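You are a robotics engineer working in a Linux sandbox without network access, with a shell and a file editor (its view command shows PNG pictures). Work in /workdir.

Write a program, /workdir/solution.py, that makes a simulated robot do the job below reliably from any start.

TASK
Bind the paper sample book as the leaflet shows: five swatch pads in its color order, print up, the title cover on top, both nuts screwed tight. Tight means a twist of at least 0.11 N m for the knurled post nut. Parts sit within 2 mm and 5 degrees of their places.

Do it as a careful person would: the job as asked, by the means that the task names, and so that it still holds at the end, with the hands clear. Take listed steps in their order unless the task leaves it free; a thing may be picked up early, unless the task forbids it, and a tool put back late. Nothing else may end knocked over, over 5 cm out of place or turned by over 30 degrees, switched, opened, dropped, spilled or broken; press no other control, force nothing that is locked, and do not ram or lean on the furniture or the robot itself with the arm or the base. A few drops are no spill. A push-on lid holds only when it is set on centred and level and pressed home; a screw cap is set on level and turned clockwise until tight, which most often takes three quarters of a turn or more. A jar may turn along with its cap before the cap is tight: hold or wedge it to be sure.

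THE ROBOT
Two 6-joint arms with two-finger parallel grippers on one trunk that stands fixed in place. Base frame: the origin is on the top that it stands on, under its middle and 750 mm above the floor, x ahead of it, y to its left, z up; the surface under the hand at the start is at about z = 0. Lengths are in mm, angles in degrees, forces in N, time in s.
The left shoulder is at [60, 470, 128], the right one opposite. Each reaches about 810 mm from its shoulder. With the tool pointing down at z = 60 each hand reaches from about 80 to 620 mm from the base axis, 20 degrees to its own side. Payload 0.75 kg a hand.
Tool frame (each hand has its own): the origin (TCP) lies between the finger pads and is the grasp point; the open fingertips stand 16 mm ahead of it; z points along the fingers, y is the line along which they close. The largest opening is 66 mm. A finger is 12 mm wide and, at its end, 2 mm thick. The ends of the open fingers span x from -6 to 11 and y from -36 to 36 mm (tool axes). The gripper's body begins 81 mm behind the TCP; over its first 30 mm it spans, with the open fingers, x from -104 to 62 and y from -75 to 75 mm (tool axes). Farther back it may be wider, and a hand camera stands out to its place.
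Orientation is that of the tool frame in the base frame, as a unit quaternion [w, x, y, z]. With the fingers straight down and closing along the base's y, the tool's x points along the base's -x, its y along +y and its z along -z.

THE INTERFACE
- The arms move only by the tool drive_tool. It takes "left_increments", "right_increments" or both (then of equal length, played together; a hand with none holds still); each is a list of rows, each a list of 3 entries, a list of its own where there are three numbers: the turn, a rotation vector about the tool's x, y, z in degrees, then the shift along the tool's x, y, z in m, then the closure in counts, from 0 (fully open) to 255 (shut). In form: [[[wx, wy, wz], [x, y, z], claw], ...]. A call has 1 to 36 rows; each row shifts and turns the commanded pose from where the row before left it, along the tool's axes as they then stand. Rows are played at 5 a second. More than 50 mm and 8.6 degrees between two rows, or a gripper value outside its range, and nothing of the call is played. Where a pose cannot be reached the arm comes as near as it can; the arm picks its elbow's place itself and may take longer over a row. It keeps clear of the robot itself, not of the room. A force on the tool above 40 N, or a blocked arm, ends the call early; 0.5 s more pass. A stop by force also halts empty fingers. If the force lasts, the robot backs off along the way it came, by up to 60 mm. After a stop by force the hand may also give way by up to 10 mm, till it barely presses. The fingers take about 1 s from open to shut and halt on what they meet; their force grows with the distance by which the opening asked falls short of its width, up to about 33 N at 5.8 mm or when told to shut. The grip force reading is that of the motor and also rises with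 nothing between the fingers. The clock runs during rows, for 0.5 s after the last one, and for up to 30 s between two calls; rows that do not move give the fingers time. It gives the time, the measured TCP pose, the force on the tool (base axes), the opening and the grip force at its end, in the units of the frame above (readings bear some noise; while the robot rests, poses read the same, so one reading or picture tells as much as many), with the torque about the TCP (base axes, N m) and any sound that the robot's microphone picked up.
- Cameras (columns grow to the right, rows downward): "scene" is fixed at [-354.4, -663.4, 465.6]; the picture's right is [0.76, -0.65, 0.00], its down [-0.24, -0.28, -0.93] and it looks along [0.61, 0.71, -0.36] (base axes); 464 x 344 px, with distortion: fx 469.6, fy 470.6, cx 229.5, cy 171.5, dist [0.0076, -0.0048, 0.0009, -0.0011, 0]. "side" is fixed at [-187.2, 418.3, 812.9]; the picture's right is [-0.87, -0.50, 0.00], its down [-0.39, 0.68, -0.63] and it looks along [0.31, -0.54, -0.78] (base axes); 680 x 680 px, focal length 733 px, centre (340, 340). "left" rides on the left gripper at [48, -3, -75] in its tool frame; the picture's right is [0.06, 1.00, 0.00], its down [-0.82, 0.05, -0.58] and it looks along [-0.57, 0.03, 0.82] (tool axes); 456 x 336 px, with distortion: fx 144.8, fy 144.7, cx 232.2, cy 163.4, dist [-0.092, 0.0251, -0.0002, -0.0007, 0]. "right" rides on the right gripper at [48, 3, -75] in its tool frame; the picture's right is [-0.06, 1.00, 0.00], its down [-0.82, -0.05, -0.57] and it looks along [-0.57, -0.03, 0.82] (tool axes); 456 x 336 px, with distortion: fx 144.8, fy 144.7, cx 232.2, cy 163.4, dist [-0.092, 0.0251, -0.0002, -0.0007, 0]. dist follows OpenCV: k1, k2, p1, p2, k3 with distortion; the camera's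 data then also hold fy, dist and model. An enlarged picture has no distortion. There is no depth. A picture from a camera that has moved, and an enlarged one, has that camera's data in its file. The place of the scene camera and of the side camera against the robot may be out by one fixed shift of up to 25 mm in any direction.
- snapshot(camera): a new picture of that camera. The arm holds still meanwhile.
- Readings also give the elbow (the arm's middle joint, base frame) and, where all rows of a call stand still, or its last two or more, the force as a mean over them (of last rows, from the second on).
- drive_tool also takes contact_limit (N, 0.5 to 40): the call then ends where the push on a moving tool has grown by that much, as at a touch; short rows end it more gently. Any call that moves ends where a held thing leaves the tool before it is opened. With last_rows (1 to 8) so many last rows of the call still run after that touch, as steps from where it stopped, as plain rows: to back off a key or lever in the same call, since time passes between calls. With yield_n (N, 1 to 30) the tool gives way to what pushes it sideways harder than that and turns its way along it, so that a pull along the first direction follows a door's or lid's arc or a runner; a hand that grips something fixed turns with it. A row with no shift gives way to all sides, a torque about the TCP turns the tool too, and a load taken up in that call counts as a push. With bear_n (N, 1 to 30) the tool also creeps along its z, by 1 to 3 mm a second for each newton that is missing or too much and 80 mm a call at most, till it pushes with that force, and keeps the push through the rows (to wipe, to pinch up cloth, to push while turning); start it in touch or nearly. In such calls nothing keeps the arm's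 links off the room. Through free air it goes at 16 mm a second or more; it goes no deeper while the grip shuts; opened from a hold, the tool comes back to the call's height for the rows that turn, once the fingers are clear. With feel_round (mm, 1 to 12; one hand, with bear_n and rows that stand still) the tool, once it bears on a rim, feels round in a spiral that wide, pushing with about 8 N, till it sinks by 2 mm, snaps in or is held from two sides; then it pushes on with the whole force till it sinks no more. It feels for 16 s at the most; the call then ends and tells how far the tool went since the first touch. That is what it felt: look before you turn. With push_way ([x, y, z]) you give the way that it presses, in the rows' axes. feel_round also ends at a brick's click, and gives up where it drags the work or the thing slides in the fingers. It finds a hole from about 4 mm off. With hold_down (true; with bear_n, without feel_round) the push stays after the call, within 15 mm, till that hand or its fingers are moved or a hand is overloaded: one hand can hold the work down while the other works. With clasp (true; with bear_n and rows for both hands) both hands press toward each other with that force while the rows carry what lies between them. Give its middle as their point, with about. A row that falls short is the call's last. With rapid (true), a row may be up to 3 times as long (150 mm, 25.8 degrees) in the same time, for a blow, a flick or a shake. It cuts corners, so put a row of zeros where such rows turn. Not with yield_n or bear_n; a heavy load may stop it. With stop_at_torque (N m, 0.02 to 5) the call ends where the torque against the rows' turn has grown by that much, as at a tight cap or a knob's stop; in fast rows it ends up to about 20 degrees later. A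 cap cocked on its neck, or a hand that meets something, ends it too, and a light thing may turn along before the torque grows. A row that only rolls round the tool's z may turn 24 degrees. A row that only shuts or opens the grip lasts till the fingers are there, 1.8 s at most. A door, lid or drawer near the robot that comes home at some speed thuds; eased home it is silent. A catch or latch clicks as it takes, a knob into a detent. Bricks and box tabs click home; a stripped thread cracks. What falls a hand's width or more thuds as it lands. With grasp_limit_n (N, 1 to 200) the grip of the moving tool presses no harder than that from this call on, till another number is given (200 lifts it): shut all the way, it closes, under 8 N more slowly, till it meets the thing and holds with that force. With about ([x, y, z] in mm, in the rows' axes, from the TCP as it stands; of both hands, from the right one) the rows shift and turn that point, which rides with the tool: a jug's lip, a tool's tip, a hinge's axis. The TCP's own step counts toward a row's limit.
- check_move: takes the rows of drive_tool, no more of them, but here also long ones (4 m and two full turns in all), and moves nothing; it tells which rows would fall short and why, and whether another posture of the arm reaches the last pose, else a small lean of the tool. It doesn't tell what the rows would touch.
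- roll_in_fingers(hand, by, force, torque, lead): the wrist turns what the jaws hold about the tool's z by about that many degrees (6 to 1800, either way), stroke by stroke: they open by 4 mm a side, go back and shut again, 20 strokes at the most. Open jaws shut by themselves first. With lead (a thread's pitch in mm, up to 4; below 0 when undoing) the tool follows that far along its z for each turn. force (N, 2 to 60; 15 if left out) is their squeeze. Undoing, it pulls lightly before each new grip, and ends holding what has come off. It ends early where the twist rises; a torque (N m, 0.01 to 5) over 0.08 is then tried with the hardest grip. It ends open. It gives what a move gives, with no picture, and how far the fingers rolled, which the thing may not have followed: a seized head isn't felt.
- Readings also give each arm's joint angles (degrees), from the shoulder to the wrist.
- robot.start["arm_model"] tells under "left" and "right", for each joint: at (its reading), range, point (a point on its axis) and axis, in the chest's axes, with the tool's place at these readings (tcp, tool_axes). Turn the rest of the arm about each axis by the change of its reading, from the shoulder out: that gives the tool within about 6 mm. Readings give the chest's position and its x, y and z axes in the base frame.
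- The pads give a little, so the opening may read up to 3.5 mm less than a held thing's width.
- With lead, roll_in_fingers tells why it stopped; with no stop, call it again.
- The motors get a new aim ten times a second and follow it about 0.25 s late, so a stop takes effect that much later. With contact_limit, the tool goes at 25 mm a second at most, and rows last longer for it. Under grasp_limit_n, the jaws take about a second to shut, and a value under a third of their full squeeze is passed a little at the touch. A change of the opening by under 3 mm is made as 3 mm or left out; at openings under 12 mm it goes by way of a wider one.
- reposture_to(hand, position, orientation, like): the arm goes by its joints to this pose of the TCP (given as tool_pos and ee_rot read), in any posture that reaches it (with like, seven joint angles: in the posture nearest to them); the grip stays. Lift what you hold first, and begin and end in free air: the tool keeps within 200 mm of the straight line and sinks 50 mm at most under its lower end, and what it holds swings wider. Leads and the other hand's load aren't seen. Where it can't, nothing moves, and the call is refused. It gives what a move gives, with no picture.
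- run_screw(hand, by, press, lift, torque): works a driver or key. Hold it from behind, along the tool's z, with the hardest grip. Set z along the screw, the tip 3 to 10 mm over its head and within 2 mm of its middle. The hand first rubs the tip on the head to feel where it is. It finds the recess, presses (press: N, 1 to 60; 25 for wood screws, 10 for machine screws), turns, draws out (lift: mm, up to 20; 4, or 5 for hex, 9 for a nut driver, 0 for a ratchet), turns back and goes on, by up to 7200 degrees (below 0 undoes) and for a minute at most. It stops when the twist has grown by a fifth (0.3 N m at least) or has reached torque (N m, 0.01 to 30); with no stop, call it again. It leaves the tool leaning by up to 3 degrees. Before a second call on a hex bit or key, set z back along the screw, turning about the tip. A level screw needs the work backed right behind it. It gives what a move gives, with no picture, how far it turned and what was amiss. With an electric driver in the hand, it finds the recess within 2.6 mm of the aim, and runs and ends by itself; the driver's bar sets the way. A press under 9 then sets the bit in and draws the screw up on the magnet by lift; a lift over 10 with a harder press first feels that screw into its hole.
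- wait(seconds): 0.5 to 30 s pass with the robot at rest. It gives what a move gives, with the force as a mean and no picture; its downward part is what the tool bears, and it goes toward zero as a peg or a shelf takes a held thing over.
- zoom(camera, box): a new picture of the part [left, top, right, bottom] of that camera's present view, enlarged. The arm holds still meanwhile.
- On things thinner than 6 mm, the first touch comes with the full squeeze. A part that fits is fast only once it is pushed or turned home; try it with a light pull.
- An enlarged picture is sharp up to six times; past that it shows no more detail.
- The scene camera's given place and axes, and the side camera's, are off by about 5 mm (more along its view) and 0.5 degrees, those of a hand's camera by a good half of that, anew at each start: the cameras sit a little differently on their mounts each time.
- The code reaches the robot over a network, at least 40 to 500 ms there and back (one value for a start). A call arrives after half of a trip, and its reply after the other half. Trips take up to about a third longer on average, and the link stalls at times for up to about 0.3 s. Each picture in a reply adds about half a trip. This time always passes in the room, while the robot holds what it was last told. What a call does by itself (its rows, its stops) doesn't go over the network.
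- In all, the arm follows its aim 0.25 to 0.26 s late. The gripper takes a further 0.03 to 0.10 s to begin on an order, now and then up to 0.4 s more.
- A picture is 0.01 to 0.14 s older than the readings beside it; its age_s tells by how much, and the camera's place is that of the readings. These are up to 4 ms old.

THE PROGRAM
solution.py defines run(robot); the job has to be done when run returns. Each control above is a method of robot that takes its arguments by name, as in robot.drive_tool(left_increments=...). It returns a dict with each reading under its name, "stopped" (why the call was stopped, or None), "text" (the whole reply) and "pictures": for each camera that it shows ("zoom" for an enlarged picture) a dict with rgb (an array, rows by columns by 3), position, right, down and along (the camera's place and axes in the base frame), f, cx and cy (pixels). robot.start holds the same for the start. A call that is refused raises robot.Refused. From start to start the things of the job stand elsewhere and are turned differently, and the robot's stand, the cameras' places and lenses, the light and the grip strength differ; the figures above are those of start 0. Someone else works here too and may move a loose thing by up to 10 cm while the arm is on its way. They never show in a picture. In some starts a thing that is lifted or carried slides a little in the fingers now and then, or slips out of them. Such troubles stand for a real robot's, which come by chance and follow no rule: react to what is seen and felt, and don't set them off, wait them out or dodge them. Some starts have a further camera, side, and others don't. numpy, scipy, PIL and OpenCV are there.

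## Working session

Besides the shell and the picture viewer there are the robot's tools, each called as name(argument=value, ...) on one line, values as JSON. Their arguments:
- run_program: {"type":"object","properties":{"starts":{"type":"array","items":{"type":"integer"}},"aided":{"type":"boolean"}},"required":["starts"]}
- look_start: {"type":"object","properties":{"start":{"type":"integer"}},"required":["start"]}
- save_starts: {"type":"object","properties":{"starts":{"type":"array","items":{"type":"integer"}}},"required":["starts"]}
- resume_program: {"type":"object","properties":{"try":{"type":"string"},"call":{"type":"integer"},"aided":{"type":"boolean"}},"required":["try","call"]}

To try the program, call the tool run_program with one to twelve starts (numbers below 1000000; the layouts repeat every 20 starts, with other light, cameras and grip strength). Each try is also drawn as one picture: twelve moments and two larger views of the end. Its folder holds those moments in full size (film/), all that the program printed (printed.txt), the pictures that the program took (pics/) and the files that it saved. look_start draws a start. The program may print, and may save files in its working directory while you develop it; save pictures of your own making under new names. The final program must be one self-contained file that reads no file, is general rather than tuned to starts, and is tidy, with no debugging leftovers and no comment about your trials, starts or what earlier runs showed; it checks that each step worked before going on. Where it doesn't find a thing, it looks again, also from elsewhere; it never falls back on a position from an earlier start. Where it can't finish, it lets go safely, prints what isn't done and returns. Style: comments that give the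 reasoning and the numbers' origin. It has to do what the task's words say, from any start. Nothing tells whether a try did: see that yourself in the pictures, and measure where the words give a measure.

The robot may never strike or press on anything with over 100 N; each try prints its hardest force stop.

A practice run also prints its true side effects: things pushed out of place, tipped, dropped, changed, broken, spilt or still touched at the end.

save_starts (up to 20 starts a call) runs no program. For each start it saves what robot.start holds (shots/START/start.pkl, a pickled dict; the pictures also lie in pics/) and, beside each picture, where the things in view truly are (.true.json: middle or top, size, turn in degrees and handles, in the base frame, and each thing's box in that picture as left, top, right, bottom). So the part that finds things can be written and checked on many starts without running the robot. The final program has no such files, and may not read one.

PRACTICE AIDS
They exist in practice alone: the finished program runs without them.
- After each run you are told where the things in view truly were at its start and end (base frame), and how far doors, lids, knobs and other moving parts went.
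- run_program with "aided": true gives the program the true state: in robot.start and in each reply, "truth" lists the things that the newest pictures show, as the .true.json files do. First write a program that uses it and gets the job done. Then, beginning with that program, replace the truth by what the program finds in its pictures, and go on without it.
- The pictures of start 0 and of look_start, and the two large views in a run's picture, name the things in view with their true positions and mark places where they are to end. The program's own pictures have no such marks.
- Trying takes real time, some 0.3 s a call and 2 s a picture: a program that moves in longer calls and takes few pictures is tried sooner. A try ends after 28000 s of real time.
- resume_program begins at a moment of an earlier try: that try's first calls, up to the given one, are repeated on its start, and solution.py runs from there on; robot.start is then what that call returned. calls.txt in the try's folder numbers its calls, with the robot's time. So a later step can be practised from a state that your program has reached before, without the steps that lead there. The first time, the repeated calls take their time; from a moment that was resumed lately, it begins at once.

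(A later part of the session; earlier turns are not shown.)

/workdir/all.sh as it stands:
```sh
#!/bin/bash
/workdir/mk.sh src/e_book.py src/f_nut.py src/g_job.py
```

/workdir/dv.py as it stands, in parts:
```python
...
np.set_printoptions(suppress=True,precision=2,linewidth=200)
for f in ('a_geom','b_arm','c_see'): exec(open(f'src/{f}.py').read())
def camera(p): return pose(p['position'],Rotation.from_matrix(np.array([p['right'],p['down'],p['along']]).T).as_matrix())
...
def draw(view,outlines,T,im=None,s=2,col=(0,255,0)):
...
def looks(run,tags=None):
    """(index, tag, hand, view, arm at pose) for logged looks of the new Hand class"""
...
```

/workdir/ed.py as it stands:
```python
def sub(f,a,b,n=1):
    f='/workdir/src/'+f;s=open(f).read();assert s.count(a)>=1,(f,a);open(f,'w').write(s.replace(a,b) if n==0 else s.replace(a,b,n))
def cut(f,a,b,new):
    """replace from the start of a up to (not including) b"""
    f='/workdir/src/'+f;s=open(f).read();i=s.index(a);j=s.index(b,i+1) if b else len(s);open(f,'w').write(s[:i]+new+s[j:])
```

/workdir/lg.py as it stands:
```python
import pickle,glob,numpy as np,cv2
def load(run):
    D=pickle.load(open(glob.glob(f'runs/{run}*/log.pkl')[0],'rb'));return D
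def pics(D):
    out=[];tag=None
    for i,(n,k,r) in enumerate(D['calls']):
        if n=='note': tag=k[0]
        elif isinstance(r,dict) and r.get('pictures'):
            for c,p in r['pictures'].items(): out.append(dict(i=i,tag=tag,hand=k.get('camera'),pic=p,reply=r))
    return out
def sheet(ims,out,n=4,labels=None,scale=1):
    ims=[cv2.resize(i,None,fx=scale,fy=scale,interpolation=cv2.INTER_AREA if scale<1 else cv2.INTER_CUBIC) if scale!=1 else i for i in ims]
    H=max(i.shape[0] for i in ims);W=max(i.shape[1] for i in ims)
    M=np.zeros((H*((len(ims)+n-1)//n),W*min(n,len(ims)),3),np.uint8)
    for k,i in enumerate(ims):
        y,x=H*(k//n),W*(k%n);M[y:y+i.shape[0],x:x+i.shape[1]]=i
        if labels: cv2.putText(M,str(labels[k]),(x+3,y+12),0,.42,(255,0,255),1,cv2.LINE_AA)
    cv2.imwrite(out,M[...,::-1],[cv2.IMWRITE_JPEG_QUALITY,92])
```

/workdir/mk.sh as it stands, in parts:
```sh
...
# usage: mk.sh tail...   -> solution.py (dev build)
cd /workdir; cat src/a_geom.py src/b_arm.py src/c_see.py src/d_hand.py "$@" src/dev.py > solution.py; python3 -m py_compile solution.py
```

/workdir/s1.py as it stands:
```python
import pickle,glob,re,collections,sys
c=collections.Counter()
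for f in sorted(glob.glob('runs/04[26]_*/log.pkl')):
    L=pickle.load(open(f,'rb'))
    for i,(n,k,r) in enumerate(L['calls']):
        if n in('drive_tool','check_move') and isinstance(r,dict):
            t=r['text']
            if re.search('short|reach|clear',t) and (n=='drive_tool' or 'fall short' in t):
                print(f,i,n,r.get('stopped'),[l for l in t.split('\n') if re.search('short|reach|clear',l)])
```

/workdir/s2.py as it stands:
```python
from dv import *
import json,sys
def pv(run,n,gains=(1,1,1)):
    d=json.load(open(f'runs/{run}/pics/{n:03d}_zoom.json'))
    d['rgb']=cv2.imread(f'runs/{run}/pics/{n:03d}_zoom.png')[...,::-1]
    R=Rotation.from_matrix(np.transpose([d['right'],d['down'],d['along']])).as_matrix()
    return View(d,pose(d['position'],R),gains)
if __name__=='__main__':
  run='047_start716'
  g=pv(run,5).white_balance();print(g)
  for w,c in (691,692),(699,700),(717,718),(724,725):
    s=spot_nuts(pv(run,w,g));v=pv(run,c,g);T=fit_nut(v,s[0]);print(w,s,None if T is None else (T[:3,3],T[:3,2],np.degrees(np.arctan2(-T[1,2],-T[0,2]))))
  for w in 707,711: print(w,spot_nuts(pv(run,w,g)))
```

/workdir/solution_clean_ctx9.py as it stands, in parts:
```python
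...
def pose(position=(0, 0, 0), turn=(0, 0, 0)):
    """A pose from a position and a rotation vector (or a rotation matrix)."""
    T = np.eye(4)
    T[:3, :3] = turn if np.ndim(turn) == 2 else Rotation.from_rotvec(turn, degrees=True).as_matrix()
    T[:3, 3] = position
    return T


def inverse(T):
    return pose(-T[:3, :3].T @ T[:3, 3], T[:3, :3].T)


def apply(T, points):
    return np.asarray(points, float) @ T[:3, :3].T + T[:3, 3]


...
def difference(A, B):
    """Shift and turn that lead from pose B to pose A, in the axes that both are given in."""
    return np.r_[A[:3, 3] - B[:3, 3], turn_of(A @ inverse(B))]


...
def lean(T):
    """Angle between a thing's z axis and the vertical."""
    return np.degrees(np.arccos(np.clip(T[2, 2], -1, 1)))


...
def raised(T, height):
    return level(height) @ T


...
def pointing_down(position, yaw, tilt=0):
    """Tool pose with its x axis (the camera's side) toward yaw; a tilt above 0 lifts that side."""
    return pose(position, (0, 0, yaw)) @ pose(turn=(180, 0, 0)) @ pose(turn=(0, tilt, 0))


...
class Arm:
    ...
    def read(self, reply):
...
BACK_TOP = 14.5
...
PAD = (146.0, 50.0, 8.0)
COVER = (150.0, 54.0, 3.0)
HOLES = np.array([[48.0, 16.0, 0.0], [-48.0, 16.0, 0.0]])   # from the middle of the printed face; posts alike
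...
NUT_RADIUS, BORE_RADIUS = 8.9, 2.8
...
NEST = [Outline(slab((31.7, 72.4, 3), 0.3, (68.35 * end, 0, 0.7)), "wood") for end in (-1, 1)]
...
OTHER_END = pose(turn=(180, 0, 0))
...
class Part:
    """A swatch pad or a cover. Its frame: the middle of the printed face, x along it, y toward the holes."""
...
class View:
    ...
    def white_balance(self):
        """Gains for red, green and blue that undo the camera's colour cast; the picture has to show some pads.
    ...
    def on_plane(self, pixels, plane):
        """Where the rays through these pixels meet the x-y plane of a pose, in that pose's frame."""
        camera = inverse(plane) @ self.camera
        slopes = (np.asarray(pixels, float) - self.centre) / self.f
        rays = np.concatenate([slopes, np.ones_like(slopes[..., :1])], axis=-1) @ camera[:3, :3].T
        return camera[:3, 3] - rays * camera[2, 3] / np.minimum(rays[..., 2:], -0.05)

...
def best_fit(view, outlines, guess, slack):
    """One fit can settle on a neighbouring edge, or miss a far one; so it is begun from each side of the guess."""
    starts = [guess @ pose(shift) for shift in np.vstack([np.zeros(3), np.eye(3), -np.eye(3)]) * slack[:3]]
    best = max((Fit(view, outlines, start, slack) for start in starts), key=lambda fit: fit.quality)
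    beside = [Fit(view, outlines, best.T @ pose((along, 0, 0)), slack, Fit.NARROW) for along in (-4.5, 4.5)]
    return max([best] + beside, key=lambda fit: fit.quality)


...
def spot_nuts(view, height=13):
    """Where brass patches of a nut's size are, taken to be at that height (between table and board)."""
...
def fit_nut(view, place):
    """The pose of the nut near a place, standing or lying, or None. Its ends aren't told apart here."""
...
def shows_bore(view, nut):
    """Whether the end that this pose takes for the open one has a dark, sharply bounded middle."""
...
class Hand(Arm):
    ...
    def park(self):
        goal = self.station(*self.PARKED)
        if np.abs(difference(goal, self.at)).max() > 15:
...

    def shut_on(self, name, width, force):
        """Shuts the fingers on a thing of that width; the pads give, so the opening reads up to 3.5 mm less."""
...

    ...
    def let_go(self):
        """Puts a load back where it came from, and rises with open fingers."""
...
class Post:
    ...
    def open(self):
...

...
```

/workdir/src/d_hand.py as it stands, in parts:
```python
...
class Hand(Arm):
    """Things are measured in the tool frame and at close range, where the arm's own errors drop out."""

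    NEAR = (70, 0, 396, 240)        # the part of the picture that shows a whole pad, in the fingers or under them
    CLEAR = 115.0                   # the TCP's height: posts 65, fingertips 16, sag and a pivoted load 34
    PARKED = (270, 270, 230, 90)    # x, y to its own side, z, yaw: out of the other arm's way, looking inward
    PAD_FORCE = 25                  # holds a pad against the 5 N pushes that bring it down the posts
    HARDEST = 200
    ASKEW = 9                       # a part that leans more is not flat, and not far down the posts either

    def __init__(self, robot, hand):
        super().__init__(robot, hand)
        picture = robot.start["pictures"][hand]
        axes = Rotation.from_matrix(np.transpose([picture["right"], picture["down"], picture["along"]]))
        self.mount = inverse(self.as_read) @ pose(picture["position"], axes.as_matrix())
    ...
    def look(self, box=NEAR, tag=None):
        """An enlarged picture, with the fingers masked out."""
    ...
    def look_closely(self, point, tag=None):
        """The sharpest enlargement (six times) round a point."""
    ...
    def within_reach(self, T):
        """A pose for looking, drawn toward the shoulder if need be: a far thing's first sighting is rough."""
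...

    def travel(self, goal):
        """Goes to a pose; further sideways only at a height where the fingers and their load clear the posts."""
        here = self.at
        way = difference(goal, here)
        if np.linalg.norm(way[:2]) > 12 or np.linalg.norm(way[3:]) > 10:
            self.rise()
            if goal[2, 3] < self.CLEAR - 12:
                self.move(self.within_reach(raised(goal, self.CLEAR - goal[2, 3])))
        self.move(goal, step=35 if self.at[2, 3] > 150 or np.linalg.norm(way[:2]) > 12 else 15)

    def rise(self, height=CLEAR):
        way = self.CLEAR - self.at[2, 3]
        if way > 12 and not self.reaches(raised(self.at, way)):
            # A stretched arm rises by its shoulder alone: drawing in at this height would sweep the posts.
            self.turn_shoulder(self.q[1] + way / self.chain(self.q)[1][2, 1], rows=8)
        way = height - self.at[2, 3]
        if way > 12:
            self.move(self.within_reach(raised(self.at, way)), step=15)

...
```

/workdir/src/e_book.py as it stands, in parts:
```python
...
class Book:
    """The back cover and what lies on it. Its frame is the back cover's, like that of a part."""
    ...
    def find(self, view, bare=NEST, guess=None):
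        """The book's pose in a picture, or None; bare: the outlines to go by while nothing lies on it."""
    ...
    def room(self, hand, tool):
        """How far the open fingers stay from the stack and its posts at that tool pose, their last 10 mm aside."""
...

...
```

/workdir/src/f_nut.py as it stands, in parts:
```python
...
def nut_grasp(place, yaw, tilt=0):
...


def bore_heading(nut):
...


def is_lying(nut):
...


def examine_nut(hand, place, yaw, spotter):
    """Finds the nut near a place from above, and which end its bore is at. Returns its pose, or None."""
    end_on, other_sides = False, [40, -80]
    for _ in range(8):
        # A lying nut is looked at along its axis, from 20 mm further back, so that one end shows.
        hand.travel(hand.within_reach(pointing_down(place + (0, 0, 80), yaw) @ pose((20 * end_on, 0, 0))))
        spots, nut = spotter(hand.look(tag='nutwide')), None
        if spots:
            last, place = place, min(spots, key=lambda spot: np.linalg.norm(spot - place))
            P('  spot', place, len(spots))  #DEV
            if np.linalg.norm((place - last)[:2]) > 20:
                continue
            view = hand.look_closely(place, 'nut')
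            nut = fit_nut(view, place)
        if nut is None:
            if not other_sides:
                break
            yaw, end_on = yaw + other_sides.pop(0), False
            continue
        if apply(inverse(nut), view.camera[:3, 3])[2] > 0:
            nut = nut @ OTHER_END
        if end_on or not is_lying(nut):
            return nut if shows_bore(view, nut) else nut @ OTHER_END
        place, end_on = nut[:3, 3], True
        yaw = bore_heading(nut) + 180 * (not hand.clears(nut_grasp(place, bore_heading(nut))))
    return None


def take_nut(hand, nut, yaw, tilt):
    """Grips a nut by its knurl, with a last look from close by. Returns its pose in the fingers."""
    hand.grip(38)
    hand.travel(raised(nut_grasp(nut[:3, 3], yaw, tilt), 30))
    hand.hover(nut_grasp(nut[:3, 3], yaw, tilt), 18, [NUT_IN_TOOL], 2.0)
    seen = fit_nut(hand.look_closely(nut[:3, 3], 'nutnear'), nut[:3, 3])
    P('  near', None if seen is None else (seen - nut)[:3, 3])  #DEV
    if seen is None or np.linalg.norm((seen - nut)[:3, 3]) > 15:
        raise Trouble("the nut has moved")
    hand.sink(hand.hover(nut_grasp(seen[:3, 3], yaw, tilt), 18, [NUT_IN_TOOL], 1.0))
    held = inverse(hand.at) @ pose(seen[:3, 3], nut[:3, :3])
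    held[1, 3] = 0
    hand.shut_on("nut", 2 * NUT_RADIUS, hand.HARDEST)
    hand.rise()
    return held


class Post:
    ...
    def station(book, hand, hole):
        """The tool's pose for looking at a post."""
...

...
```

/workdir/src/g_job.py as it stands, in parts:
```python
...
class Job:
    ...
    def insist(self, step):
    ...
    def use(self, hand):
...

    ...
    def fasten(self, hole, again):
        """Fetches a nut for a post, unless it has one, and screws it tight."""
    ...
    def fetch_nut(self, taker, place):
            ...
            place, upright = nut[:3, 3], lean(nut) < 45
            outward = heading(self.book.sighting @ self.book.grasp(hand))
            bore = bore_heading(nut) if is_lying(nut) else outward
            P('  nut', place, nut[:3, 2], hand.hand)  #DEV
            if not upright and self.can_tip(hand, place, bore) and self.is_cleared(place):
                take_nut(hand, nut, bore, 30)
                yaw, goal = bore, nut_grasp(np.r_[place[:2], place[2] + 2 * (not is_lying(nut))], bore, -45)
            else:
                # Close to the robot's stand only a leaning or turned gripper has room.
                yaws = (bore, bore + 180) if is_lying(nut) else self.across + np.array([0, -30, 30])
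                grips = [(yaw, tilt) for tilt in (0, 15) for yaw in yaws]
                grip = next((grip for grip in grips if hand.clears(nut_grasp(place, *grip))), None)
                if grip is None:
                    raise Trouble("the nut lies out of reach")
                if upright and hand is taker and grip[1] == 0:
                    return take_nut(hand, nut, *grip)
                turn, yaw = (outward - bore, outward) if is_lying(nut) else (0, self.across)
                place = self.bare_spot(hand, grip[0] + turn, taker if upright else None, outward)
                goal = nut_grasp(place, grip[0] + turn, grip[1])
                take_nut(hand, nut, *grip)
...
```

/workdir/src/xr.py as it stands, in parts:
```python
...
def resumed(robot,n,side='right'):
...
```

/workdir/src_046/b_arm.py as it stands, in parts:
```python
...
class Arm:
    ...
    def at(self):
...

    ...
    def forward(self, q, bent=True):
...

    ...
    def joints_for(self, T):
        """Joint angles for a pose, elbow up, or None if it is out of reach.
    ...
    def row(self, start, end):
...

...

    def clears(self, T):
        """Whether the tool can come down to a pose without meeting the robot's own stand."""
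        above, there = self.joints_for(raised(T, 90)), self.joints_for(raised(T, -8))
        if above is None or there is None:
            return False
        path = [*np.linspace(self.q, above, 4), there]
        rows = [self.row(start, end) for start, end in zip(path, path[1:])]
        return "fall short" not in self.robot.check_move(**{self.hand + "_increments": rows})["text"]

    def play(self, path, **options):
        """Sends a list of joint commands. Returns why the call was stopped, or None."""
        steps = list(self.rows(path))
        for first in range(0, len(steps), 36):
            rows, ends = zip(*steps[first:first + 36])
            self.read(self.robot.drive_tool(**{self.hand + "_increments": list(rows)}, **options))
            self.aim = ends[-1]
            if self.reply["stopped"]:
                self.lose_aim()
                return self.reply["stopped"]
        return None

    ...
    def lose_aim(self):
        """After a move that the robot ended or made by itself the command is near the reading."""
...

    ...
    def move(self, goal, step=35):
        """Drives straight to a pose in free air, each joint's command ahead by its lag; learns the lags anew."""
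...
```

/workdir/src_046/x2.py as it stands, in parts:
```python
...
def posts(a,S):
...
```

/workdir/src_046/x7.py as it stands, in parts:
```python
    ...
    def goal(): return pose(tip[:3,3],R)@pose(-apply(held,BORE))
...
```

```bash
cd /workdir && ls runs/*/log.pkl | wc -l; ls runs/04*/log.pkl | head -40; grep -A4 "^   [56] None" runs/050_start716/trace.txt | grep -E "right_tool_pos|\]" | cut -c1-200 | head; grep -a -o "\[ *[0-9.]* *-[0-9.]* *[0-9.]* *\] -[0-9.]*$" runs/050_start716/trace.txt | tail -2; python3 - <<'E'
import pickle
L=pickle.load(open('runs/050_start716/log.pkl','rb'))
print(L['start'].get('truth',[])[:2])
for n,k,r in L['calls'][:7]:
    if n=='drive_tool': print(r['right_tool_pos'],r['right_ee_rot'],[k for k in r if 'reach' in k or 'allow' in k], [l for l in r['text'].split('\n') if 'reach' in l])
E
grep -h " nut \[" runs/0[34]*/trace.txt | awk '{print}' | python3 -c "
import sys,re,numpy as np
P=[]
for l in sys.stdin:
    v=[float(x) for x in re.findall(r'-?\d+\.?\d*',l.split('nut',1)[1])]
    if np.hypot(v[0],v[1])<135: print(np.round(v[:6],1))
"; df -h . | tail -1
```

```text
53
runs/040_start204/log.pkl
runs/041_start414/log.pkl
runs/041_start418/log.pkl
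runs/042_start441/log.pkl
runs/043_start414/log.pkl
runs/043_start418/log.pkl
runs/043_start441/log.pkl
runs/043_start452/log.pkl
runs/043_start473/log.pkl
runs/043_start503/log.pkl
runs/043_start506/log.pkl
runs/043_start508/log.pkl
runs/043_start511/log.pkl
runs/043_start513/log.pkl
runs/043_start515/log.pkl
runs/043_start517/log.pkl
runs/046_start418/log.pkl
runs/046_start441/log.pkl
runs/046_start452/log.pkl
runs/046_start601/log.pkl
runs/046_start604/log.pkl
runs/046_start609/log.pkl
runs/046_start612/log.pkl
runs/046_start622/log.pkl
runs/046_start623/log.pkl
runs/046_start625/log.pkl
runs/046_start629/log.pkl
runs/046_start632/log.pkl
runs/049_start716/log.pkl
left_tool_pos: [267.2, 272.5, 232.0]
left_ee_rot: [-0.004, 0.708, 0.707, -0.005]
left_wrist_force: [4.4, -4.1, 2.1]
left_mean force: [4.62, -5.02, 1.82]
left_tool_pos: [267.1, 272.5, 232.0]
left_ee_rot: [-0.004, 0.708, 0.707, -0.005]
left_wrist_force: [5.6, -4.1, 3.0]
left_moment: [-0.16, -0.13, 0.01]
[ 71.2 -65.4  99.7] -45.69
[ 114.6 -105.3   91.7] -45.54
[{'name': 'purple swatch pad', 'centre': [229.0, -48.0, 18.0], 'size': [146.0, 50.0, 8.0], 'yaw': -88.0, 'tilt': 0, 'foot_top_z': [14.0, 22.0]}, {'name': 'green swatch pad', 'centre': [229.0, -48.0, 26.0], 'size': [146.0, 50.0, 8.0], 'yaw': -87.0, 'tilt': 0, 'foot_top_z': [22.0, 30.0]}]
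[71.2, -65.4, 99.7] [-0.009, 0.921, -0.388, 0.006] ['right hand out of reach, approached as far as the arm can', "right joints allow a turn about the tool's z of"] ["right hand out of reach, approached as far as the arm can: row 22 (row 22: the arm would meet the robot's body; short by 1.0 mm and 6.0 degrees)"]
[71.2, -65.4, 99.7] [-0.009, 0.921, -0.388, 0.006] ["right joints allow a turn about the tool's z of"] []
[114.6, -105.3, 91.7] [0.004, 0.922, -0.387, 0.006] ["right joints allow a turn about the tool's z of"] []
[199.3, -100.9, 127.3] [0.001, -0.001, 1.0, 0.017] ["right joints allow a turn about the tool's z of"] []
[103.1 -81.8   9.5  -0.   -0.    1. ]
[ 78. -67.   7.  -0.  -0.   1.]
[101.4 -82.2   3.   -0.    0.    1. ]
[ 89.2 -45.5  10.8  -0.    0.    1. ]
[64.2 41.6 16.9 -0.  -0.   1. ]
[ 78.9 -67.9   6.7  -0.    0.    1. ]
[101.9 -83.3   9.3  -0.    0.    1. ]
[134.   15.2  17.7   0.    0.    1. ]
/dev/vda        252G  4.3G   77G   6% /
```

```bash
cd /workdir && sed -i "s#runs/04\[26\]_\*#runs/0[34]*#" s1.py && timeout 550 python3 s1.py | grep drive_tool | cut -c1-300 | head; grep -h -A12 "  near \[" runs/04[36]*/trace.txt | grep "  grip" | awk '{print $3}' | sort -n | uniq -c | tr '\n' ';'
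cp -r src src_047
python3 - <<'E'
from ed import *
cut('b_arm.py','    def clears(self, T):','    def play(self','')
sub('b_arm.py','''            if self.reply["stopped"]:
                self.lose_aim()
                return self.reply["stopped"]
''','''            if self.reply["stopped"] or "out of reach" in self.reply["text"]:
                self.lose_aim()
                return self.reply["stopped"] or "it fell short"
''')
sub('d_hand.py','''    PAD_FORCE = 25 ''','''    OFF_STAND = 80                  # up to this angle of the first joint the gripper can turn beside the robot's stand
    PAD_FORCE = 25 ''')
cut('d_hand.py','    def travel(self, goal):','    def rise(self','''    def off_stand(self, q):
        return np.r_[min(q[0], self.OFF_STAND), q[1:]]

    def clears(self, T):
        """Whether the tool can travel to a pose without meeting the robot's own stand."""
        above, there = self.joints_for(raised(T, self.CLEAR - T[2, 3])), self.joints_for(raised(T, -8))
        if above is None or there is None:
            return False
        path = [self.q, *np.linspace(self.off_stand(self.q), self.off_stand(above), 4), above, there]
        rows = [self.row(start, end) for start, end in zip(path, path[1:])]
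        return "fall short" not in self.robot.check_move(**{self.hand + "_increments": rows})["text"]

    def travel(self, goal):
        """Goes to a pose; further sideways only at a height where the fingers and their load clear the posts."""
        way = difference(goal, self.at)
        far, turned = np.linalg.norm(way[:2]) > 12, np.linalg.norm(way[3:]) > 10
        if far or turned:
            self.rise()
            above = self.within_reach(raised(goal, max(self.CLEAR - goal[2, 3], 0)))
            for q in self.q, self.joints_for(above):
                if turned and q is not None and q[0] > self.OFF_STAND + 1:
                    self.move(self.forward(self.off_stand(q)))
            if goal[2, 3] < self.CLEAR - 12:
                self.move(above)
        self.move(goal, step=35 if far or self.at[2, 3] > 150 else 15)

''')
cut('f_nut.py','def examine_nut','def take_nut','''def over_nut(hand, place, yaw, end_on):
    """The tool's pose for looking at a nut; from 20 mm further back along its axis a lying one shows an end."""
    return hand.within_reach(pointing_down(place + (0, 0, 80), yaw) @ pose((20 * end_on, 0, 0)))


def examine_nut(hand, place, yaw, spotter):
    """Finds the nut near a place from above, and which end its bore is at. Returns its pose, or None."""
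    end_on, other_sides = False, [40, -80]
    for _ in range(8):
        hand.travel(over_nut(hand, place, yaw, end_on))
        spots, nut = spotter(hand.look(tag='nutwide')), None
        if spots:
            last, place = place, min(spots, key=lambda spot: np.linalg.norm(spot - place))
            P('  spot', place, len(spots))  #DEV
            if np.linalg.norm((place - last)[:2]) > 20:
                continue
            view = hand.look_closely(place, 'nut')
            nut = fit_nut(view, place)
        if nut is None:
            if not other_sides:
                break
            yaw, end_on = yaw + other_sides.pop(0), False
            continue
        if apply(inverse(nut), view.camera[:3, 3])[2] > 0:
            nut = nut @ OTHER_END
        place = nut[:3, 3]
        ends = bore_heading(nut) + np.array([0, 180]) if is_lying(nut) and not end_on else ()
        yaw, end_on = next((yaw for yaw in ends if hand.clears(over_nut(hand, place, yaw, True))), None), True
        if yaw is None:
            return nut if shows_bore(view, nut) else nut @ OTHER_END
    return None


''')
E
cat > src/y1.py <<'E'

def run(robot):
    job=resumed(robot,716);h=job.hand
    for h in job.hands:
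      job.use(h)
      for r in (55,70,90):
        for a in (-70,-35,0,35,70):
            place=np.array([r*np.cos(np.radians(a)),r*np.sin(np.radians(a)),8.])
            P(h.hand,np.round(place[:2]),'look',''.join(str(int(h.clears(over_nut(h,place,yaw,False)))) for yaw in (183,223,143)),*[str(tilt)+':'+''.join('.#'[int(h.clears(nut_grasp(place,yaw,tilt)))] for yaw in range(3,360,30)) for tilt in (0,15,-15,30)])
E
./mk.sh src/e_book.py src/f_nut.py src/g_job.py src/xr.py src/y1.py
```

```text
      1 15.8;      1 15.9;      3 16.0;      1 16.4;      1 16.5;      5 16.7;      3 16.8;      4 16.9;      3 17.0;      5 17.1;      3 17.2;
```

resume_program(try="047_start716", call=631, aided=true)

```text
start 716: the program ran to its end; ended at 1277 s after 1340 calls; force stops 0; side effects: none; picture: runs/051_start716/film.png
truly, at the start (base frame, mm): purple swatch pad middle [322.0, 190.0, 24.0], turned -87.0 degrees; green swatch pad middle [152.0, 181.0, 24.0], turned -87.0 degrees; yellow swatch pad middle [178.0, -269.0, 24.0], turned -87.0 degrees; orange swatch pad middle [348.0, -259.0, 24.0], turned 93.0 degrees; red swatch pad middle [237.0, 186.0, 24.0], turned 93.0 degrees; title cover middle [335.0, -34.0, 21.0], turned -87.0 degrees; knurled post nut middle [86.0, -61.0, 7.0], turned -136.0 degrees; knurled post nut middle [112.0, -157.0, 9.0], turned 100.0 degrees; white swatch pad middle [263.0, -264.0, 24.0], turned -87.0 degrees; sample book board middle [250.0, -39.0, 10.0], turned -87.0 degrees; back cover middle [225.0, -40.0, 38.0], turned -87.0 degrees; leaflet middle [532.0, 89.0, 133.0], turned -87.0 degrees
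truly, at the end (base frame, mm): purple swatch pad middle [229.0, -48.0, 18.0], turned -88.0 degrees; green swatch pad middle [229.0, -48.0, 26.0], turned -87.0 degrees; yellow swatch pad middle [229.0, -48.0, 34.0], turned -88.0 degrees; orange swatch pad middle [229.0, -48.0, 42.0], turned -88.0 degrees; red swatch pad middle [229.0, -48.0, 50.0], turned -88.0 degrees; title cover middle [228.0, -48.0, 56.0], turned -87.0 degrees; knurled post nut middle [243.0, 1.0, 64.0], turned 132.0 degrees; knurled post nut middle [79.0, -79.0, 9.0], turned 164.0 degrees; white swatch pad middle [265.0, -271.0, 24.0], turned -87.0 degrees; back cover middle [229.0, -48.0, 38.0], turned -88.0 degrees; sample book board middle [254.0, -47.0, 10.0], turned -87.0 degrees; leaflet middle [532.0, 89.0, 133.0], turned -87.0 degrees; tied bouquet middle [513.0, 622.0, 221.0], turned -90.0 degrees; glass jar middle [497.0, 615.0, 79.0], turned -90.0 degrees
```

```bash
cd /workdir && cp solution_clean_ctx9.py solution.py; R=$(ls -d runs/* | tail -1); echo $R; cut -c1-500 $R/trace.txt; cat $R/printed.txt
```

```text
runs/051_start716
  47 right [ 19. -52.] look 000 0:............ 15:............ -15:............ 30:............
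  94 right [ 45. -32.] look 000 0:............ 15:............ -15:............ 30:............
 140 right [55.  0.] look 000 0:............ 15:......#..... -15:............ 30:......#.....
 184 right [45. 32.] look 000 0:............ 15:............ -15:............ 30:.......#....
 226 right [19. 52.] look 000 0:............ 15:............ -15:............ 30:............
 273 right [ 24. -66.] look 001 0:............ 15:....#....... -15:............ 30:....#.......
 320 right [ 57. -40.] look 101 0:............ 15:....##...... -15:............ 30:....##......
 366 right [70.  0.] look 111 0:............ 15:......#..... -15:............ 30:......#.....
 410 right [57. 40.] look 110 0:............ 15:.......#.... -15:............ 30:.......#....
 447 right [24. 66.] look 010 0:............ 15:............ -15:............ 30:............
 494 right [ 31. -85.] look 111 0:....#....... 15:..#.##...... -15:........##.# 30:..#.##......
 542 right [ 74. -52.] look 111 0:....#....... 15:....###..... -15:#.........## 30:...####.....
 588 right [90.  0.] look 111 0:.#...###...# 15:.....###.... -15:##.........# 30:....####....
 630 right [74. 52.] look 111 0:#.#...#.#... 15:......###... -15:###......... 30:......#.....
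 663 right [31. 85.] look 111 0:.......###.. 15:............ -15:............ 30:............
 710 left [ 19. -52.] look 000 0:............ 15:............ -15:............ 30:............
 755 left [ 45. -32.] look 000 0:............ 15:............ -15:............ 30:............
 801 left [55.  0.] look 000 0:............ 15:......#..... -15:............ 30:......#.....
 849 left [45. 32.] look 100 0:............ 15:............ -15:............ 30:............
 898 left [19. 52.] look 000 0:............ 15:............ -15:............ 30:............
 936 left [ 24. -66.] look 001 0:............ 15:............ -15:............ 30:............
 980 left [ 57. -40.] look 101 0:............ 15:....##...... -15:............ 30:.....#......
1026 left [70.  0.] look 111 0:............ 15:......#..... -15:............ 30:......#.....
1073 left [57. 40.] look 110 0:............ 15:.......#.... -15:............ 30:.......##...
1122 left [24. 66.] look 010 0:............ 15:........##.. -15:............ 30:........##..
1156 left [ 31. -85.] look 111 0:...##....... 15:............ -15:............ 30:............
1198 left [ 74. -52.] look 111 0:....###..... 15:....###...#. -15:#.........## 30:.....##.....
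1244 left [90.  0.] look 111 0:.#...###...# 15:.....###.... -15:##.........# 30:....####....
1291 left [74. 52.] look 111 0:#.#...###... 15:......###... -15:###.....#... 30:......###...
1340 left [31. 85.] look 111 0:.......##... 15:.......####. -15:.###........ 30:.......####.
```

```bash
cd /workdir && diff -rq src src_047; python3 - <<'E'
from ed import *
sub('g_job.py','''                # Close to the robot's stand only a leaning or turned gripper has room.
                yaws = (bore, bore + 180) if is_lying(nut) else self.across + np.array([0, -30, 30])
                grips = [(yaw, tilt) for tilt in (0, 15) for yaw in yaws]
''','''                # Close to the robot's stand only a turned or leaning gripper has room, the most with its camera
                # toward the stand. A lying nut may then have to be taken by its ends.
                yaws = bore + np.array([0, 180, 90, -90]) if is_lying(nut) else self.across + np.array([0, -30, 30])
                toward_stand = np.degrees(np.arctan2(-place[1], -place[0]))
                grips = [(yaw, tilt) for tilt in (0, 15) for yaw in yaws] + [(toward_stand, 15)]
''')
sub('f_nut.py','''    """Grips a nut by its knurl, with a last look from close by.''','''    """Grips a nut, with a last look from close by.''')
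sub('f_nut.py','''    hand.shut_on("nut", 2 * NUT_RADIUS, hand.HARDEST)''','''    hand.shut_on("nut", 16.5, hand.HARDEST)     # it is 18 mm across and 14 mm long''')
E
cat > src/y1.py <<'E'

def nuts(robot):
    r=robot.snapshot(camera='side');P('TRUE',[(t['centre'],t['yaw'],t['tilt']) for t in r['truth'] if 'nut' in t['name'] and 'centre' in t])
def run(robot):
    job=resumed(robot,716);h=job.hand
    h.travel(h.station(*h.PARKED));h.gains=h.look().white_balance()
    hole=min(HOLES,key=lambda hole:apply(job.book.sighting,hole)[1])
    nuts(robot)
    job.insist(lambda again: job.fasten(hole, again))
    nuts(robot)
    h.let_go();h.park()
E
./mk.sh src/e_book.py src/f_nut.py src/g_job.py src/xr.py src/y1.py
```

```text
Files src/b_arm.py and src_047/b_arm.py differ
Files src/d_hand.py and src_047/d_hand.py differ
Files src/f_nut.py and src_047/f_nut.py differ
Files src/y1.py and src_047/y1.py differ
```

resume_program(try="047_start716", call=631, aided=true)

```text
start 716: the program ran to its end; ended at 1920 s after 439 calls; force stops 0; side effects: none; picture: runs/052_start716/film.png
truly, at the start (base frame, mm): purple swatch pad middle [322.0, 190.0, 24.0], turned -87.0 degrees; green swatch pad middle [152.0, 181.0, 24.0], turned -87.0 degrees; yellow swatch pad middle [178.0, -269.0, 24.0], turned -87.0 degrees; orange swatch pad middle [348.0, -259.0, 24.0], turned 93.0 degrees; red swatch pad middle [237.0, 186.0, 24.0], turned 93.0 degrees; title cover middle [335.0, -34.0, 21.0], turned -87.0 degrees; knurled post nut middle [86.0, -61.0, 7.0], turned -136.0 degrees; knurled post nut middle [112.0, -157.0, 9.0], turned 100.0 degrees; white swatch pad middle [263.0, -264.0, 24.0], turned -87.0 degrees; sample book board middle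 [250.0, -39.0, 10.0], turned -87.0 degrees; back cover middle [225.0, -40.0, 38.0], turned -87.0 degrees; leaflet middle [532.0, 89.0, 133.0], turned -87.0 degrees
truly, at the end (base frame, mm): purple swatch pad middle [229.0, -48.0, 18.0], turned -87.0 degrees; green swatch pad middle [228.0, -48.0, 26.0], turned -87.0 degrees; yellow swatch pad middle [228.0, -48.0, 34.0], turned -87.0 degrees; orange swatch pad middle [228.0, -48.0, 42.0], turned -87.0 degrees; red swatch pad middle [228.0, -48.0, 50.0], turned -87.0 degrees; title cover middle [228.0, -48.0, 56.0], turned -87.0 degrees; knurled post nut middle [242.0, 1.0, 64.0], turned 134.0 degrees; knurled post nut middle [246.0, -95.0, 64.0], turned -112.0 degrees; white swatch pad middle [265.0, -271.0, 24.0], turned -87.0 degrees; back cover middle [228.0, -48.0, 38.0], turned -87.0 degrees; sample book board middle [254.0, -47.0, 10.0], turned -87.0 degrees; leaflet middle [532.0, 89.0, 133.0], turned -87.0 degrees; tied bouquet middle [513.0, 622.0, 221.0], turned -90.0 degrees; glass jar middle [497.0, 615.0, 79.0], turned -90.0 degrees
A nut is screwed down with at least 0.14 N m.
```

```bash
cd /workdir && cp solution_clean_ctx9.py solution.py; R=$(ls -d runs/* | tail -1); echo $R; grep -v -E "touch|hover|track|nut at|centred|  roll" $R/trace.txt | cut -c1-200
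```

```text
runs/052_start716
   7 TRUE [([243.0, 1.0, 64.0], 132.0, 0), ([79.0, -79.0, 9.0], 164.0, 90)]
  11     find [(0.84, 95), (0.84, 95), (0.84, 94), (0.83, 93)]
  20   top 0.89
  24     tip 0.69 [3 1]
  30   spot [ 71.12 -70.91  13.  ] 1
  36   spot [ 69.65 -69.11  13.  ] 1
  38     nutfit 0.82
  47   spot [ 71.92 -73.84  13.  ] 2
  49     nutfit 1.0
  49     bore 1.0 0.25
  49   nut [ 73.01 -69.05   3.7 ] [0.24 0.97 0.03] right
  65     nutfit 0.86
  65   near [ 0.56 -1.07  2.65]
  69   grip 13.3 30.2
  88   spot [ 176.69 -268.92   13.  ] 1
  90     nutfit 0.95
  97   spot [ 175.54 -268.5    13.  ] 1
  99     nutfit 0.99
  99     bore 1.0 0.25
  99   nut [ 175.43 -269.75   16.74] [-0.08  0.99  0.06] right
 111     nutfit 0.96
 111   near [-0.83  0.12  1.87]
 117   grip 16.0 30.3
 134   spot [ 179.64 -267.25   13.  ] 1
 136     nutfit 0.98
 143   spot [ 179.1  -266.97   13.  ] 1
 145     nutfit 0.96
 145     bore 1.0 0.27
 145   nut [ 178.94 -267.88   16.18] [-0.08  1.    0.06] right
 156     nutfit 0.86
 156   near [-2.11 -0.01 -0.54]
 160   grip 16.6 30.8
 179   spot [ 186.08 -255.86   13.  ] 1
 181     nutfit 0.87
 181     bore 0 1.19
 181   nut [ 185.39 -257.07   16.53] [-0.01  0.    1.  ] right
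 193     nutfit 0.92
 193   near [-1.48 -0.76 -0.13]
 200   grip 16.6 30.8
 205     heldnut [ 4.07 -0.1  14.51] 1.36 16.6
 211     tip 0.73 [-1  2]
 220     heldnut [ 4.26 -0.21 14.24] 1.81 16.6
 220   on post 2.5 [ 0.05 -0.69 -2.5 ] [ 1.3  3.8 18. ]
 441   twists [-0.   -0.06  0.02 -0.02 -0.   -0.05 -0.04 -0.01 -0.05 -0.01 -0.   -0.05 -0.01 -0.05 -0.03] 0.0 0.04 15.8
 501   twists [0.13 0.22] 0.14 0.04 15.8
 509 TRUE [([242.0, 1.0, 64.0], 134.0, 0), ([246.0, -95.0, 64.0], -112.0, 0)]
```

```bash
cd /workdir && cat > s4.py <<'E'
from s2 import *
import glob
def P(*a): pass
import dv; dv.P=P
run='047_start716'
for f in sorted(glob.glob(f'runs/{run}/pics/*_zoom.png')):
    n=int(f.split('/')[-1][:3]); v=pv(run,n)
    if v.f>700 and 380<n<684:
        s=spot_nuts(v,66); c=v.on_plane(np.array(v.shape[::-1])/2,pose((0,0,66)))
        print(n,np.round(v.camera[:3,3]),np.round(c,1),[np.round(x,1) for x in s])
E
python3 s4.py; cat > s5.py <<'E'
import pickle,glob,numpy as np,sys
for f in sorted(glob.glob(f'runs/{sys.argv[1]}*/log.pkl')):
    L=pickle.load(open(f,'rb'));out=[];b0=None;last=None;rel=None
    for i,(n,k,r) in enumerate(L['calls']):
        if n=='zoom':
            T={t['name']:np.array(t['centre'][:2]) for t in r.get('truth',[]) if 'centre' in t}
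            tag=L['calls'][i-1][1][0]
            if 'sample book board' in T:
                b=T['sample book board']
                if b0 is None: b0=b
                last=b-b0
            if tag in('top','end') or (tag=='stack' and out): out.append((tag[0]+k['camera'][0],*last.astype(int).tolist()))
    print(f[5:17],out)
E
python3 s5.py 04[36]
```

```text
386 [219. -76. 148.] [241.9 -73.5   0. ] []
397 [219. -78. 161.] [241.2 -73.8   0. ] []
398 [219. -78. 161.] [233.3  17.1   0. ] []
407 [243.  56. 180.] [238.9  23.    0. ] []
408 [243.  56. 180.] [238.9  23.    0. ] []
415 [ 35. -63. 166.] [ 68.  -57.1   0. ] []
422 [ 45. -62. 115.] [ 64.6 -59.2   0. ] []
429 [236.  63. 191.] [237.6   1.2   0. ] [array([238.7,   2. ,  66. ])]
436 [237.  63. 182.] [239.   19.3   0. ] [array([242.3,   0.7,  66. ])]
455 [238.  61. 154.] [239.9  17.1   0. ] [array([239.9,  13.8,  66. ])]
461 [206.  44. 154.] [240.2  14.7   0. ] [array([241.9,  12.1,  66. ])]
483 [210.  41. 156.] [240.2  13.8   0. ] [array([241.9,  12. ,  66. ])]
497 [209.  43. 152.] [239.6  13.7   0. ] [array([242.1,  10.8,  66. ])]
515 [206.  42. 149.] [240.5  12.5   0. ] [array([241.8,  11.2,  66. ])]
529 [209.  42. 157.] [240.   13.3   0. ] [array([242.1,  10.9,  66. ])]
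541 [208.  40. 156.] [239.8  12.5   0. ] [array([242.2,  10.6,  66. ])]
558 [207.  41. 153.] [240.4  12.5   0. ] [array([242. ,  10.5,  66. ])]
571 [208.  40. 153.] [240.   12.4   0. ] [array([242.5,   8.8,  66. ])]
584 [210.  35. 157.] [240.3  10.7   0. ] [array([244.2,   5.3,  66. ])]
599 [211.  35. 156.] [242.7   7.2   0. ] [array([244.4,   5.1,  66. ])]
613 [211.  35. 151.] [242.1   6.6   0. ] [array([244.3,   4.7,  66. ])]
628 [210.  34. 156.] [242.2   6.7   0. ] [array([244.2,   4.8,  66. ])]
642 [211.  34. 153.] [242.2   6.7   0. ] [array([244. ,   5.1,  66. ])]
649 [210.  32. 153.] [241.9   6.9   0. ] [array([244. ,   5.5,  66. ])]
680 [ 242. -122.  168.] [244.6 -85.4   0. ] []
681 [ 242. -122.  168.] [244.6 -85.4   0. ] []
043_start414 []
043_start418 []
043_start441 []
043_start452 []
043_start473 []
043_start503 []
043_start506 []
043_start508 []
043_start511 []
043_start513 []
043_start515 []
043_start517 []
046_start418 [('tl', -1, 1), ('el', 0, -1), ('tr', 0, -1), ('er', 0, -1), ('sr', 0, -1)]
046_start441 [('tr', 0, 0), ('er', 0, 0), ('tl', 0, 0), ('el', 0, 0), ('sl', 0, 0)]
046_start452 [('tr', 0, 0), ('er', 0, 0), ('tl', 0, 0), ('el', 0, -1), ('sl', 0, -1)]
046_start601 [('tr', 0, 0), ('sr', 0, 0), ('tr', 0, 0), ('er', 0, 1), ('tl', 0, 1), ('el', 1, -1), ('sl', 1, -1)]
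046_start604 [('tr', 0, 0), ('er', 0, 0), ('tl', 0, 0), ('el', 0, 0), ('sl', 0, 0)]
046_start609 [('tr', 0, 0), ('er', 0, 0), ('tl', 0, 0), ('el', 1, -1), ('sl', 1, -1)]
046_start612 [('tr', 0, 0), ('er', 0, 0), ('tl', 0, 0), ('el', 0, 0), ('sl', 0, 0)]
046_start622 [('tr', 0, 0), ('er', 0, 0), ('tl', 0, 0), ('el', 0, -1), ('sl', 0, -1)]
046_start623 [('tr', 0, 0), ('er', 0, 1), ('tl', 0, 1), ('el', 1, 0), ('sl', 1, 0)]
046_start625 [('tr', 0, 0), ('er', 0, 1), ('tr', 0, 1), ('er', 0, 2), ('sr', 0, 2)]
046_start629 [('tr', 0, 0), ('er', 0, 0), ('tl', 0, 0), ('el', 0, 0), ('sl', 0, 0)]
046_start632 [('tr', 0, 0), ('er', 0, 0), ('tl', 0, 0), ('el', 0, 0), ('sl', 0, 0)]
```

```bash
cd /workdir && sed -n '/def keep_in_nest/,/def slide/p' src_ctx8/e_book.py; grep -l "  nest " runs/*/trace.txt | while read f; do d=$(dirname $f); [ -f $d/log.pkl ] && echo $d $(grep "  nest " $f | cut -c1-70 | tr '\n' '|'); done | cut -c1-260; cat > s6.py <<'E'
from dv import *
import sys,glob,re
for f in('d_hand','e_book'): exec(open(f'src/{f}.py').read())
def P(*a): pass
ims=[]
for d in sorted(glob.glob('runs/046*')):
    run=d[5:]
    idx=[int(l.split()[0]) for l in open(d+'/trace.txt') if '  nest ' in l]
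    L=looks(run,['stack'])
    for i in idx:
        o=L[max(k for k in L if k<i)];v=o['v']
        b=Book();c=o['truth'].get('title cover') or o['truth']['back cover']
        b.sighting=pose((*c['centre'][:2],BACK_TOP),(0,0,-87));b.parts=[Part(c,c,PAD) for c in['purple','green','yellow','orange','red']]+[Part('t','title',COVER)]
        T=b.find(v,None,b.sighting)
        if T is None: print(run,i,None);continue
        out=[]
        for sh in (0,0),(8,0),(-8,0),(0,8),(0,-8):
            f=best_fit(v,NEST,T@pose((*sh,0)),b.SLACK)
            out.append((round(f.share,2),np.round(np.abs(apply(inverse(T)@f.T,HOLES)-HOLES)[:,:2].max(),1)))
        f=best_fit(v,NEST,T,b.SLACK)
        print(run,i,o['hand'],round(lean(T),1),np.round((apply(inverse(T)@f.T,HOLES)-HOLES).ravel(),1),[(float(a),float(b)) for a,b in out])
        ims.append(cv2.resize(draw(v,NEST,T,draw(v,NEST,f.T),col=(255,0,0)),(600,440)))
ims=ims[:6]
cv2.imwrite('v/s6.jpg',np.vstack([np.hstack(ims[:3]),np.hstack(ims[3:6])])[...,::-1])
E
python3 s6.py
```

```text
    def keep_in_nest(self, hand):
        """A mishap can push the book onto its nest's rim, where it would spin under the nuts; it is slid back."""
        top = self.parts[-1] if self.parts else Part("back cover", "navy", COVER)
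        for _ in range(4):
            nest, T = self.pose_for(hand), self.expect(self.look_at(hand, 35), top.body)
            off = apply(T, HOLES) - apply(nest, HOLES)
            P('  nest', off.ravel(), lean(T))  #DEV
            if np.abs(off[:, :2]).max() < 7:      # the board itself creeps by up to 5 mm
                return
            self.slide(hand, top, T @ level(self.height), self.height)
        raise Trouble("the book does not go back into its nest")

    def slide(self, hand, top, T, height):
runs/026_start301 81 nest [ 0.41 2.09 3.63 -0.38 1.94 -1.24] 3.87|
runs/038_start307 99 nest [ 0.92 1.89 0.08 -0.77 1.73 0.15] 0.42|
runs/039_start215 51 nest [-0.41 -0.39 2.3 -0.46 -0.4 1.96] 1.67|
runs/040_start204 42 nest [17.81 3.35 4.52 14.81 3.25 4.09] 1.8| 61 nest [0.16 0.31 3.2 0.88 0.28 0.64] 2.1|
runs/046_start418 263 nest [ 0.74 -0.09 0.77 0.07 -0.15 2.68] 1.18|1091 nest [ 0.82 0.27 -0.03 0.65 0.26 -0.42] 0.48|
runs/046_start441 1066 nest [-1.35 1.96 0.52 -0.1 1.99 0.63] 0.11|
runs/046_start452 1166 nest [-1.9 0.59 -0.36 -1.32 0.58 0.3 ] 0.39|
runs/046_start601 504 nest [ 0.09 -0.26 -0.67 0.42 -0.24 0.06] 1.02|1200 nest [ 0.2 1.02 -0.54 1.2 1.04 -0.5 ] 0.34|
runs/046_start604 904 nest [0.04 1.21 0.22 0.8 1.22 0.16] 0.04|
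runs/046_start609 1083 nest [-1.34 0.95 -0.25 -0.19 0.98 -0.01] 0.24|
runs/046_start612 1015 nest [ 1.76 -0.09 0.14 2.08 -0.09 -0.03] 0.64|
runs/046_start622 1119 nest [-0.16 3.01 -0.42 0.07 2.99 1.25] 1.01|
runs/046_start623 1100 nest [-0.17 2.68 -0.52 -0.52 2.65 -0.34] 0.52|
runs/046_start625 1045 nest [ 0.7 2.82 -0.64 0.18 2.81 -0.7 ] 0.11|
runs/046_start629 993 nest [-0.8 1.34 0.02 -0.56 1.34 0.62] 0.37|
runs/046_start632 1184 nest [ 0.25 -0.52 0.83 1.78 -0.55 0.49] 1.99|
046_start418 263 right 11.2 [-0. -0. -0.  0. -0. -0.] [(0.0, 0.0), (0.0, 8.0), (0.0, 8.0), (0.0, 8.0), (0.0, 8.0)]
046_start418 1091 right 0.2 [ 1.9 -0.8 -2.4  1.9  0.4 -2.9] [(0.15, 1.9), (0.14, 1.8), (0.14, 1.2), (0.14, 2.5), (0.14, 1.3)]
046_start441 1066 left 0.1 [ 1.7 -0.3 -0.1  1.7 -1.1  0.1] [(0.15, 1.7), (0.14, 1.9), (0.14, 1.6), (0.14, 1.6), (0.14, 1.6)]
046_start452 1166 left 0.4 [-0.1  0.1 -0.1 -0.1 -0.3 -0.5] [(0.29, 0.3), (0.29, 0.4), (0.31, 0.5), (0.28, 0.4), (0.31, 0.3)]
046_start601 504 right 1.1 [-1.6  0.3 -1.  -1.6 -0.2 -2.1] [(0.22, 1.6), (0.22, 1.5), (0.22, 1.6), (0.22, 1.6), (0.22, 1.5)]
046_start601 1200 left 0.3 [ 1.4  0.1  0.   1.4 -1.   0.5] [(0.18, 1.4), (0.18, 1.4), (0.18, 1.4), (0.18, 1.5), (0.21, 1.2)]
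046_start604 904 left 0.0 [ 1.2  0.1 -0.3  1.3 -1.   0.6] [(0.18, 1.3), (0.18, 1.2), (0.15, 1.1), (0.18, 1.0), (0.18, 1.2)]
046_start609 1083 left 0.2 [ 1.2  0.1 -0.   1.2 -0.9 -0.1] [(0.08, 1.2), (0.08, 1.4), (0.07, 7.2), (0.09, 1.1), (0.08, 1.2)]
046_start612 1015 left 0.6 [-0.  -0.5  0.  -0.  -1.3  0.1] [(0.12, 1.3), (0.12, 1.3), (0.12, 5.7), (0.13, 1.8), (0.12, 1.5)]
046_start622 1119 left 1.0 [ 2.1 -0.3 -0.4  2.1 -0.3 -1. ] [(0.08, 2.1), (0.08, 2.2), (0.0, 7.6), (0.06, 2.1), (0.06, 2.2)]
046_start623 1100 left 0.5 [ 1.3 -0.9  0.4  1.3 -1.5  0.1] [(0.21, 1.5), (0.21, 1.6), (0.2, 1.6), (0.21, 2.0), (0.21, 2.0)]
046_start625 1045 right 0.1 [ 0.9 -0.3 -1.7  0.9  0.2 -2.5] [(0.37, 0.9), (0.37, 0.9), (0.37, 0.8), (0.37, 0.8), (0.36, 0.8)]
046_start629 993 left 0.4 [ 0.  0.  0.  0.  0. -0.] [(0.0, 0.0), (0.0, 8.0), (0.0, 8.0), (0.0, 8.0), (0.0, 8.0)]
046_start632 1184 left 2.0 [ 0.6 -2.2 -0.   0.6 -2.9 -0.1] [(0.12, 2.9), (0.1, 2.5), (0.11, 6.2), (0.1, 2.2), (0.11, 2.8)]
```

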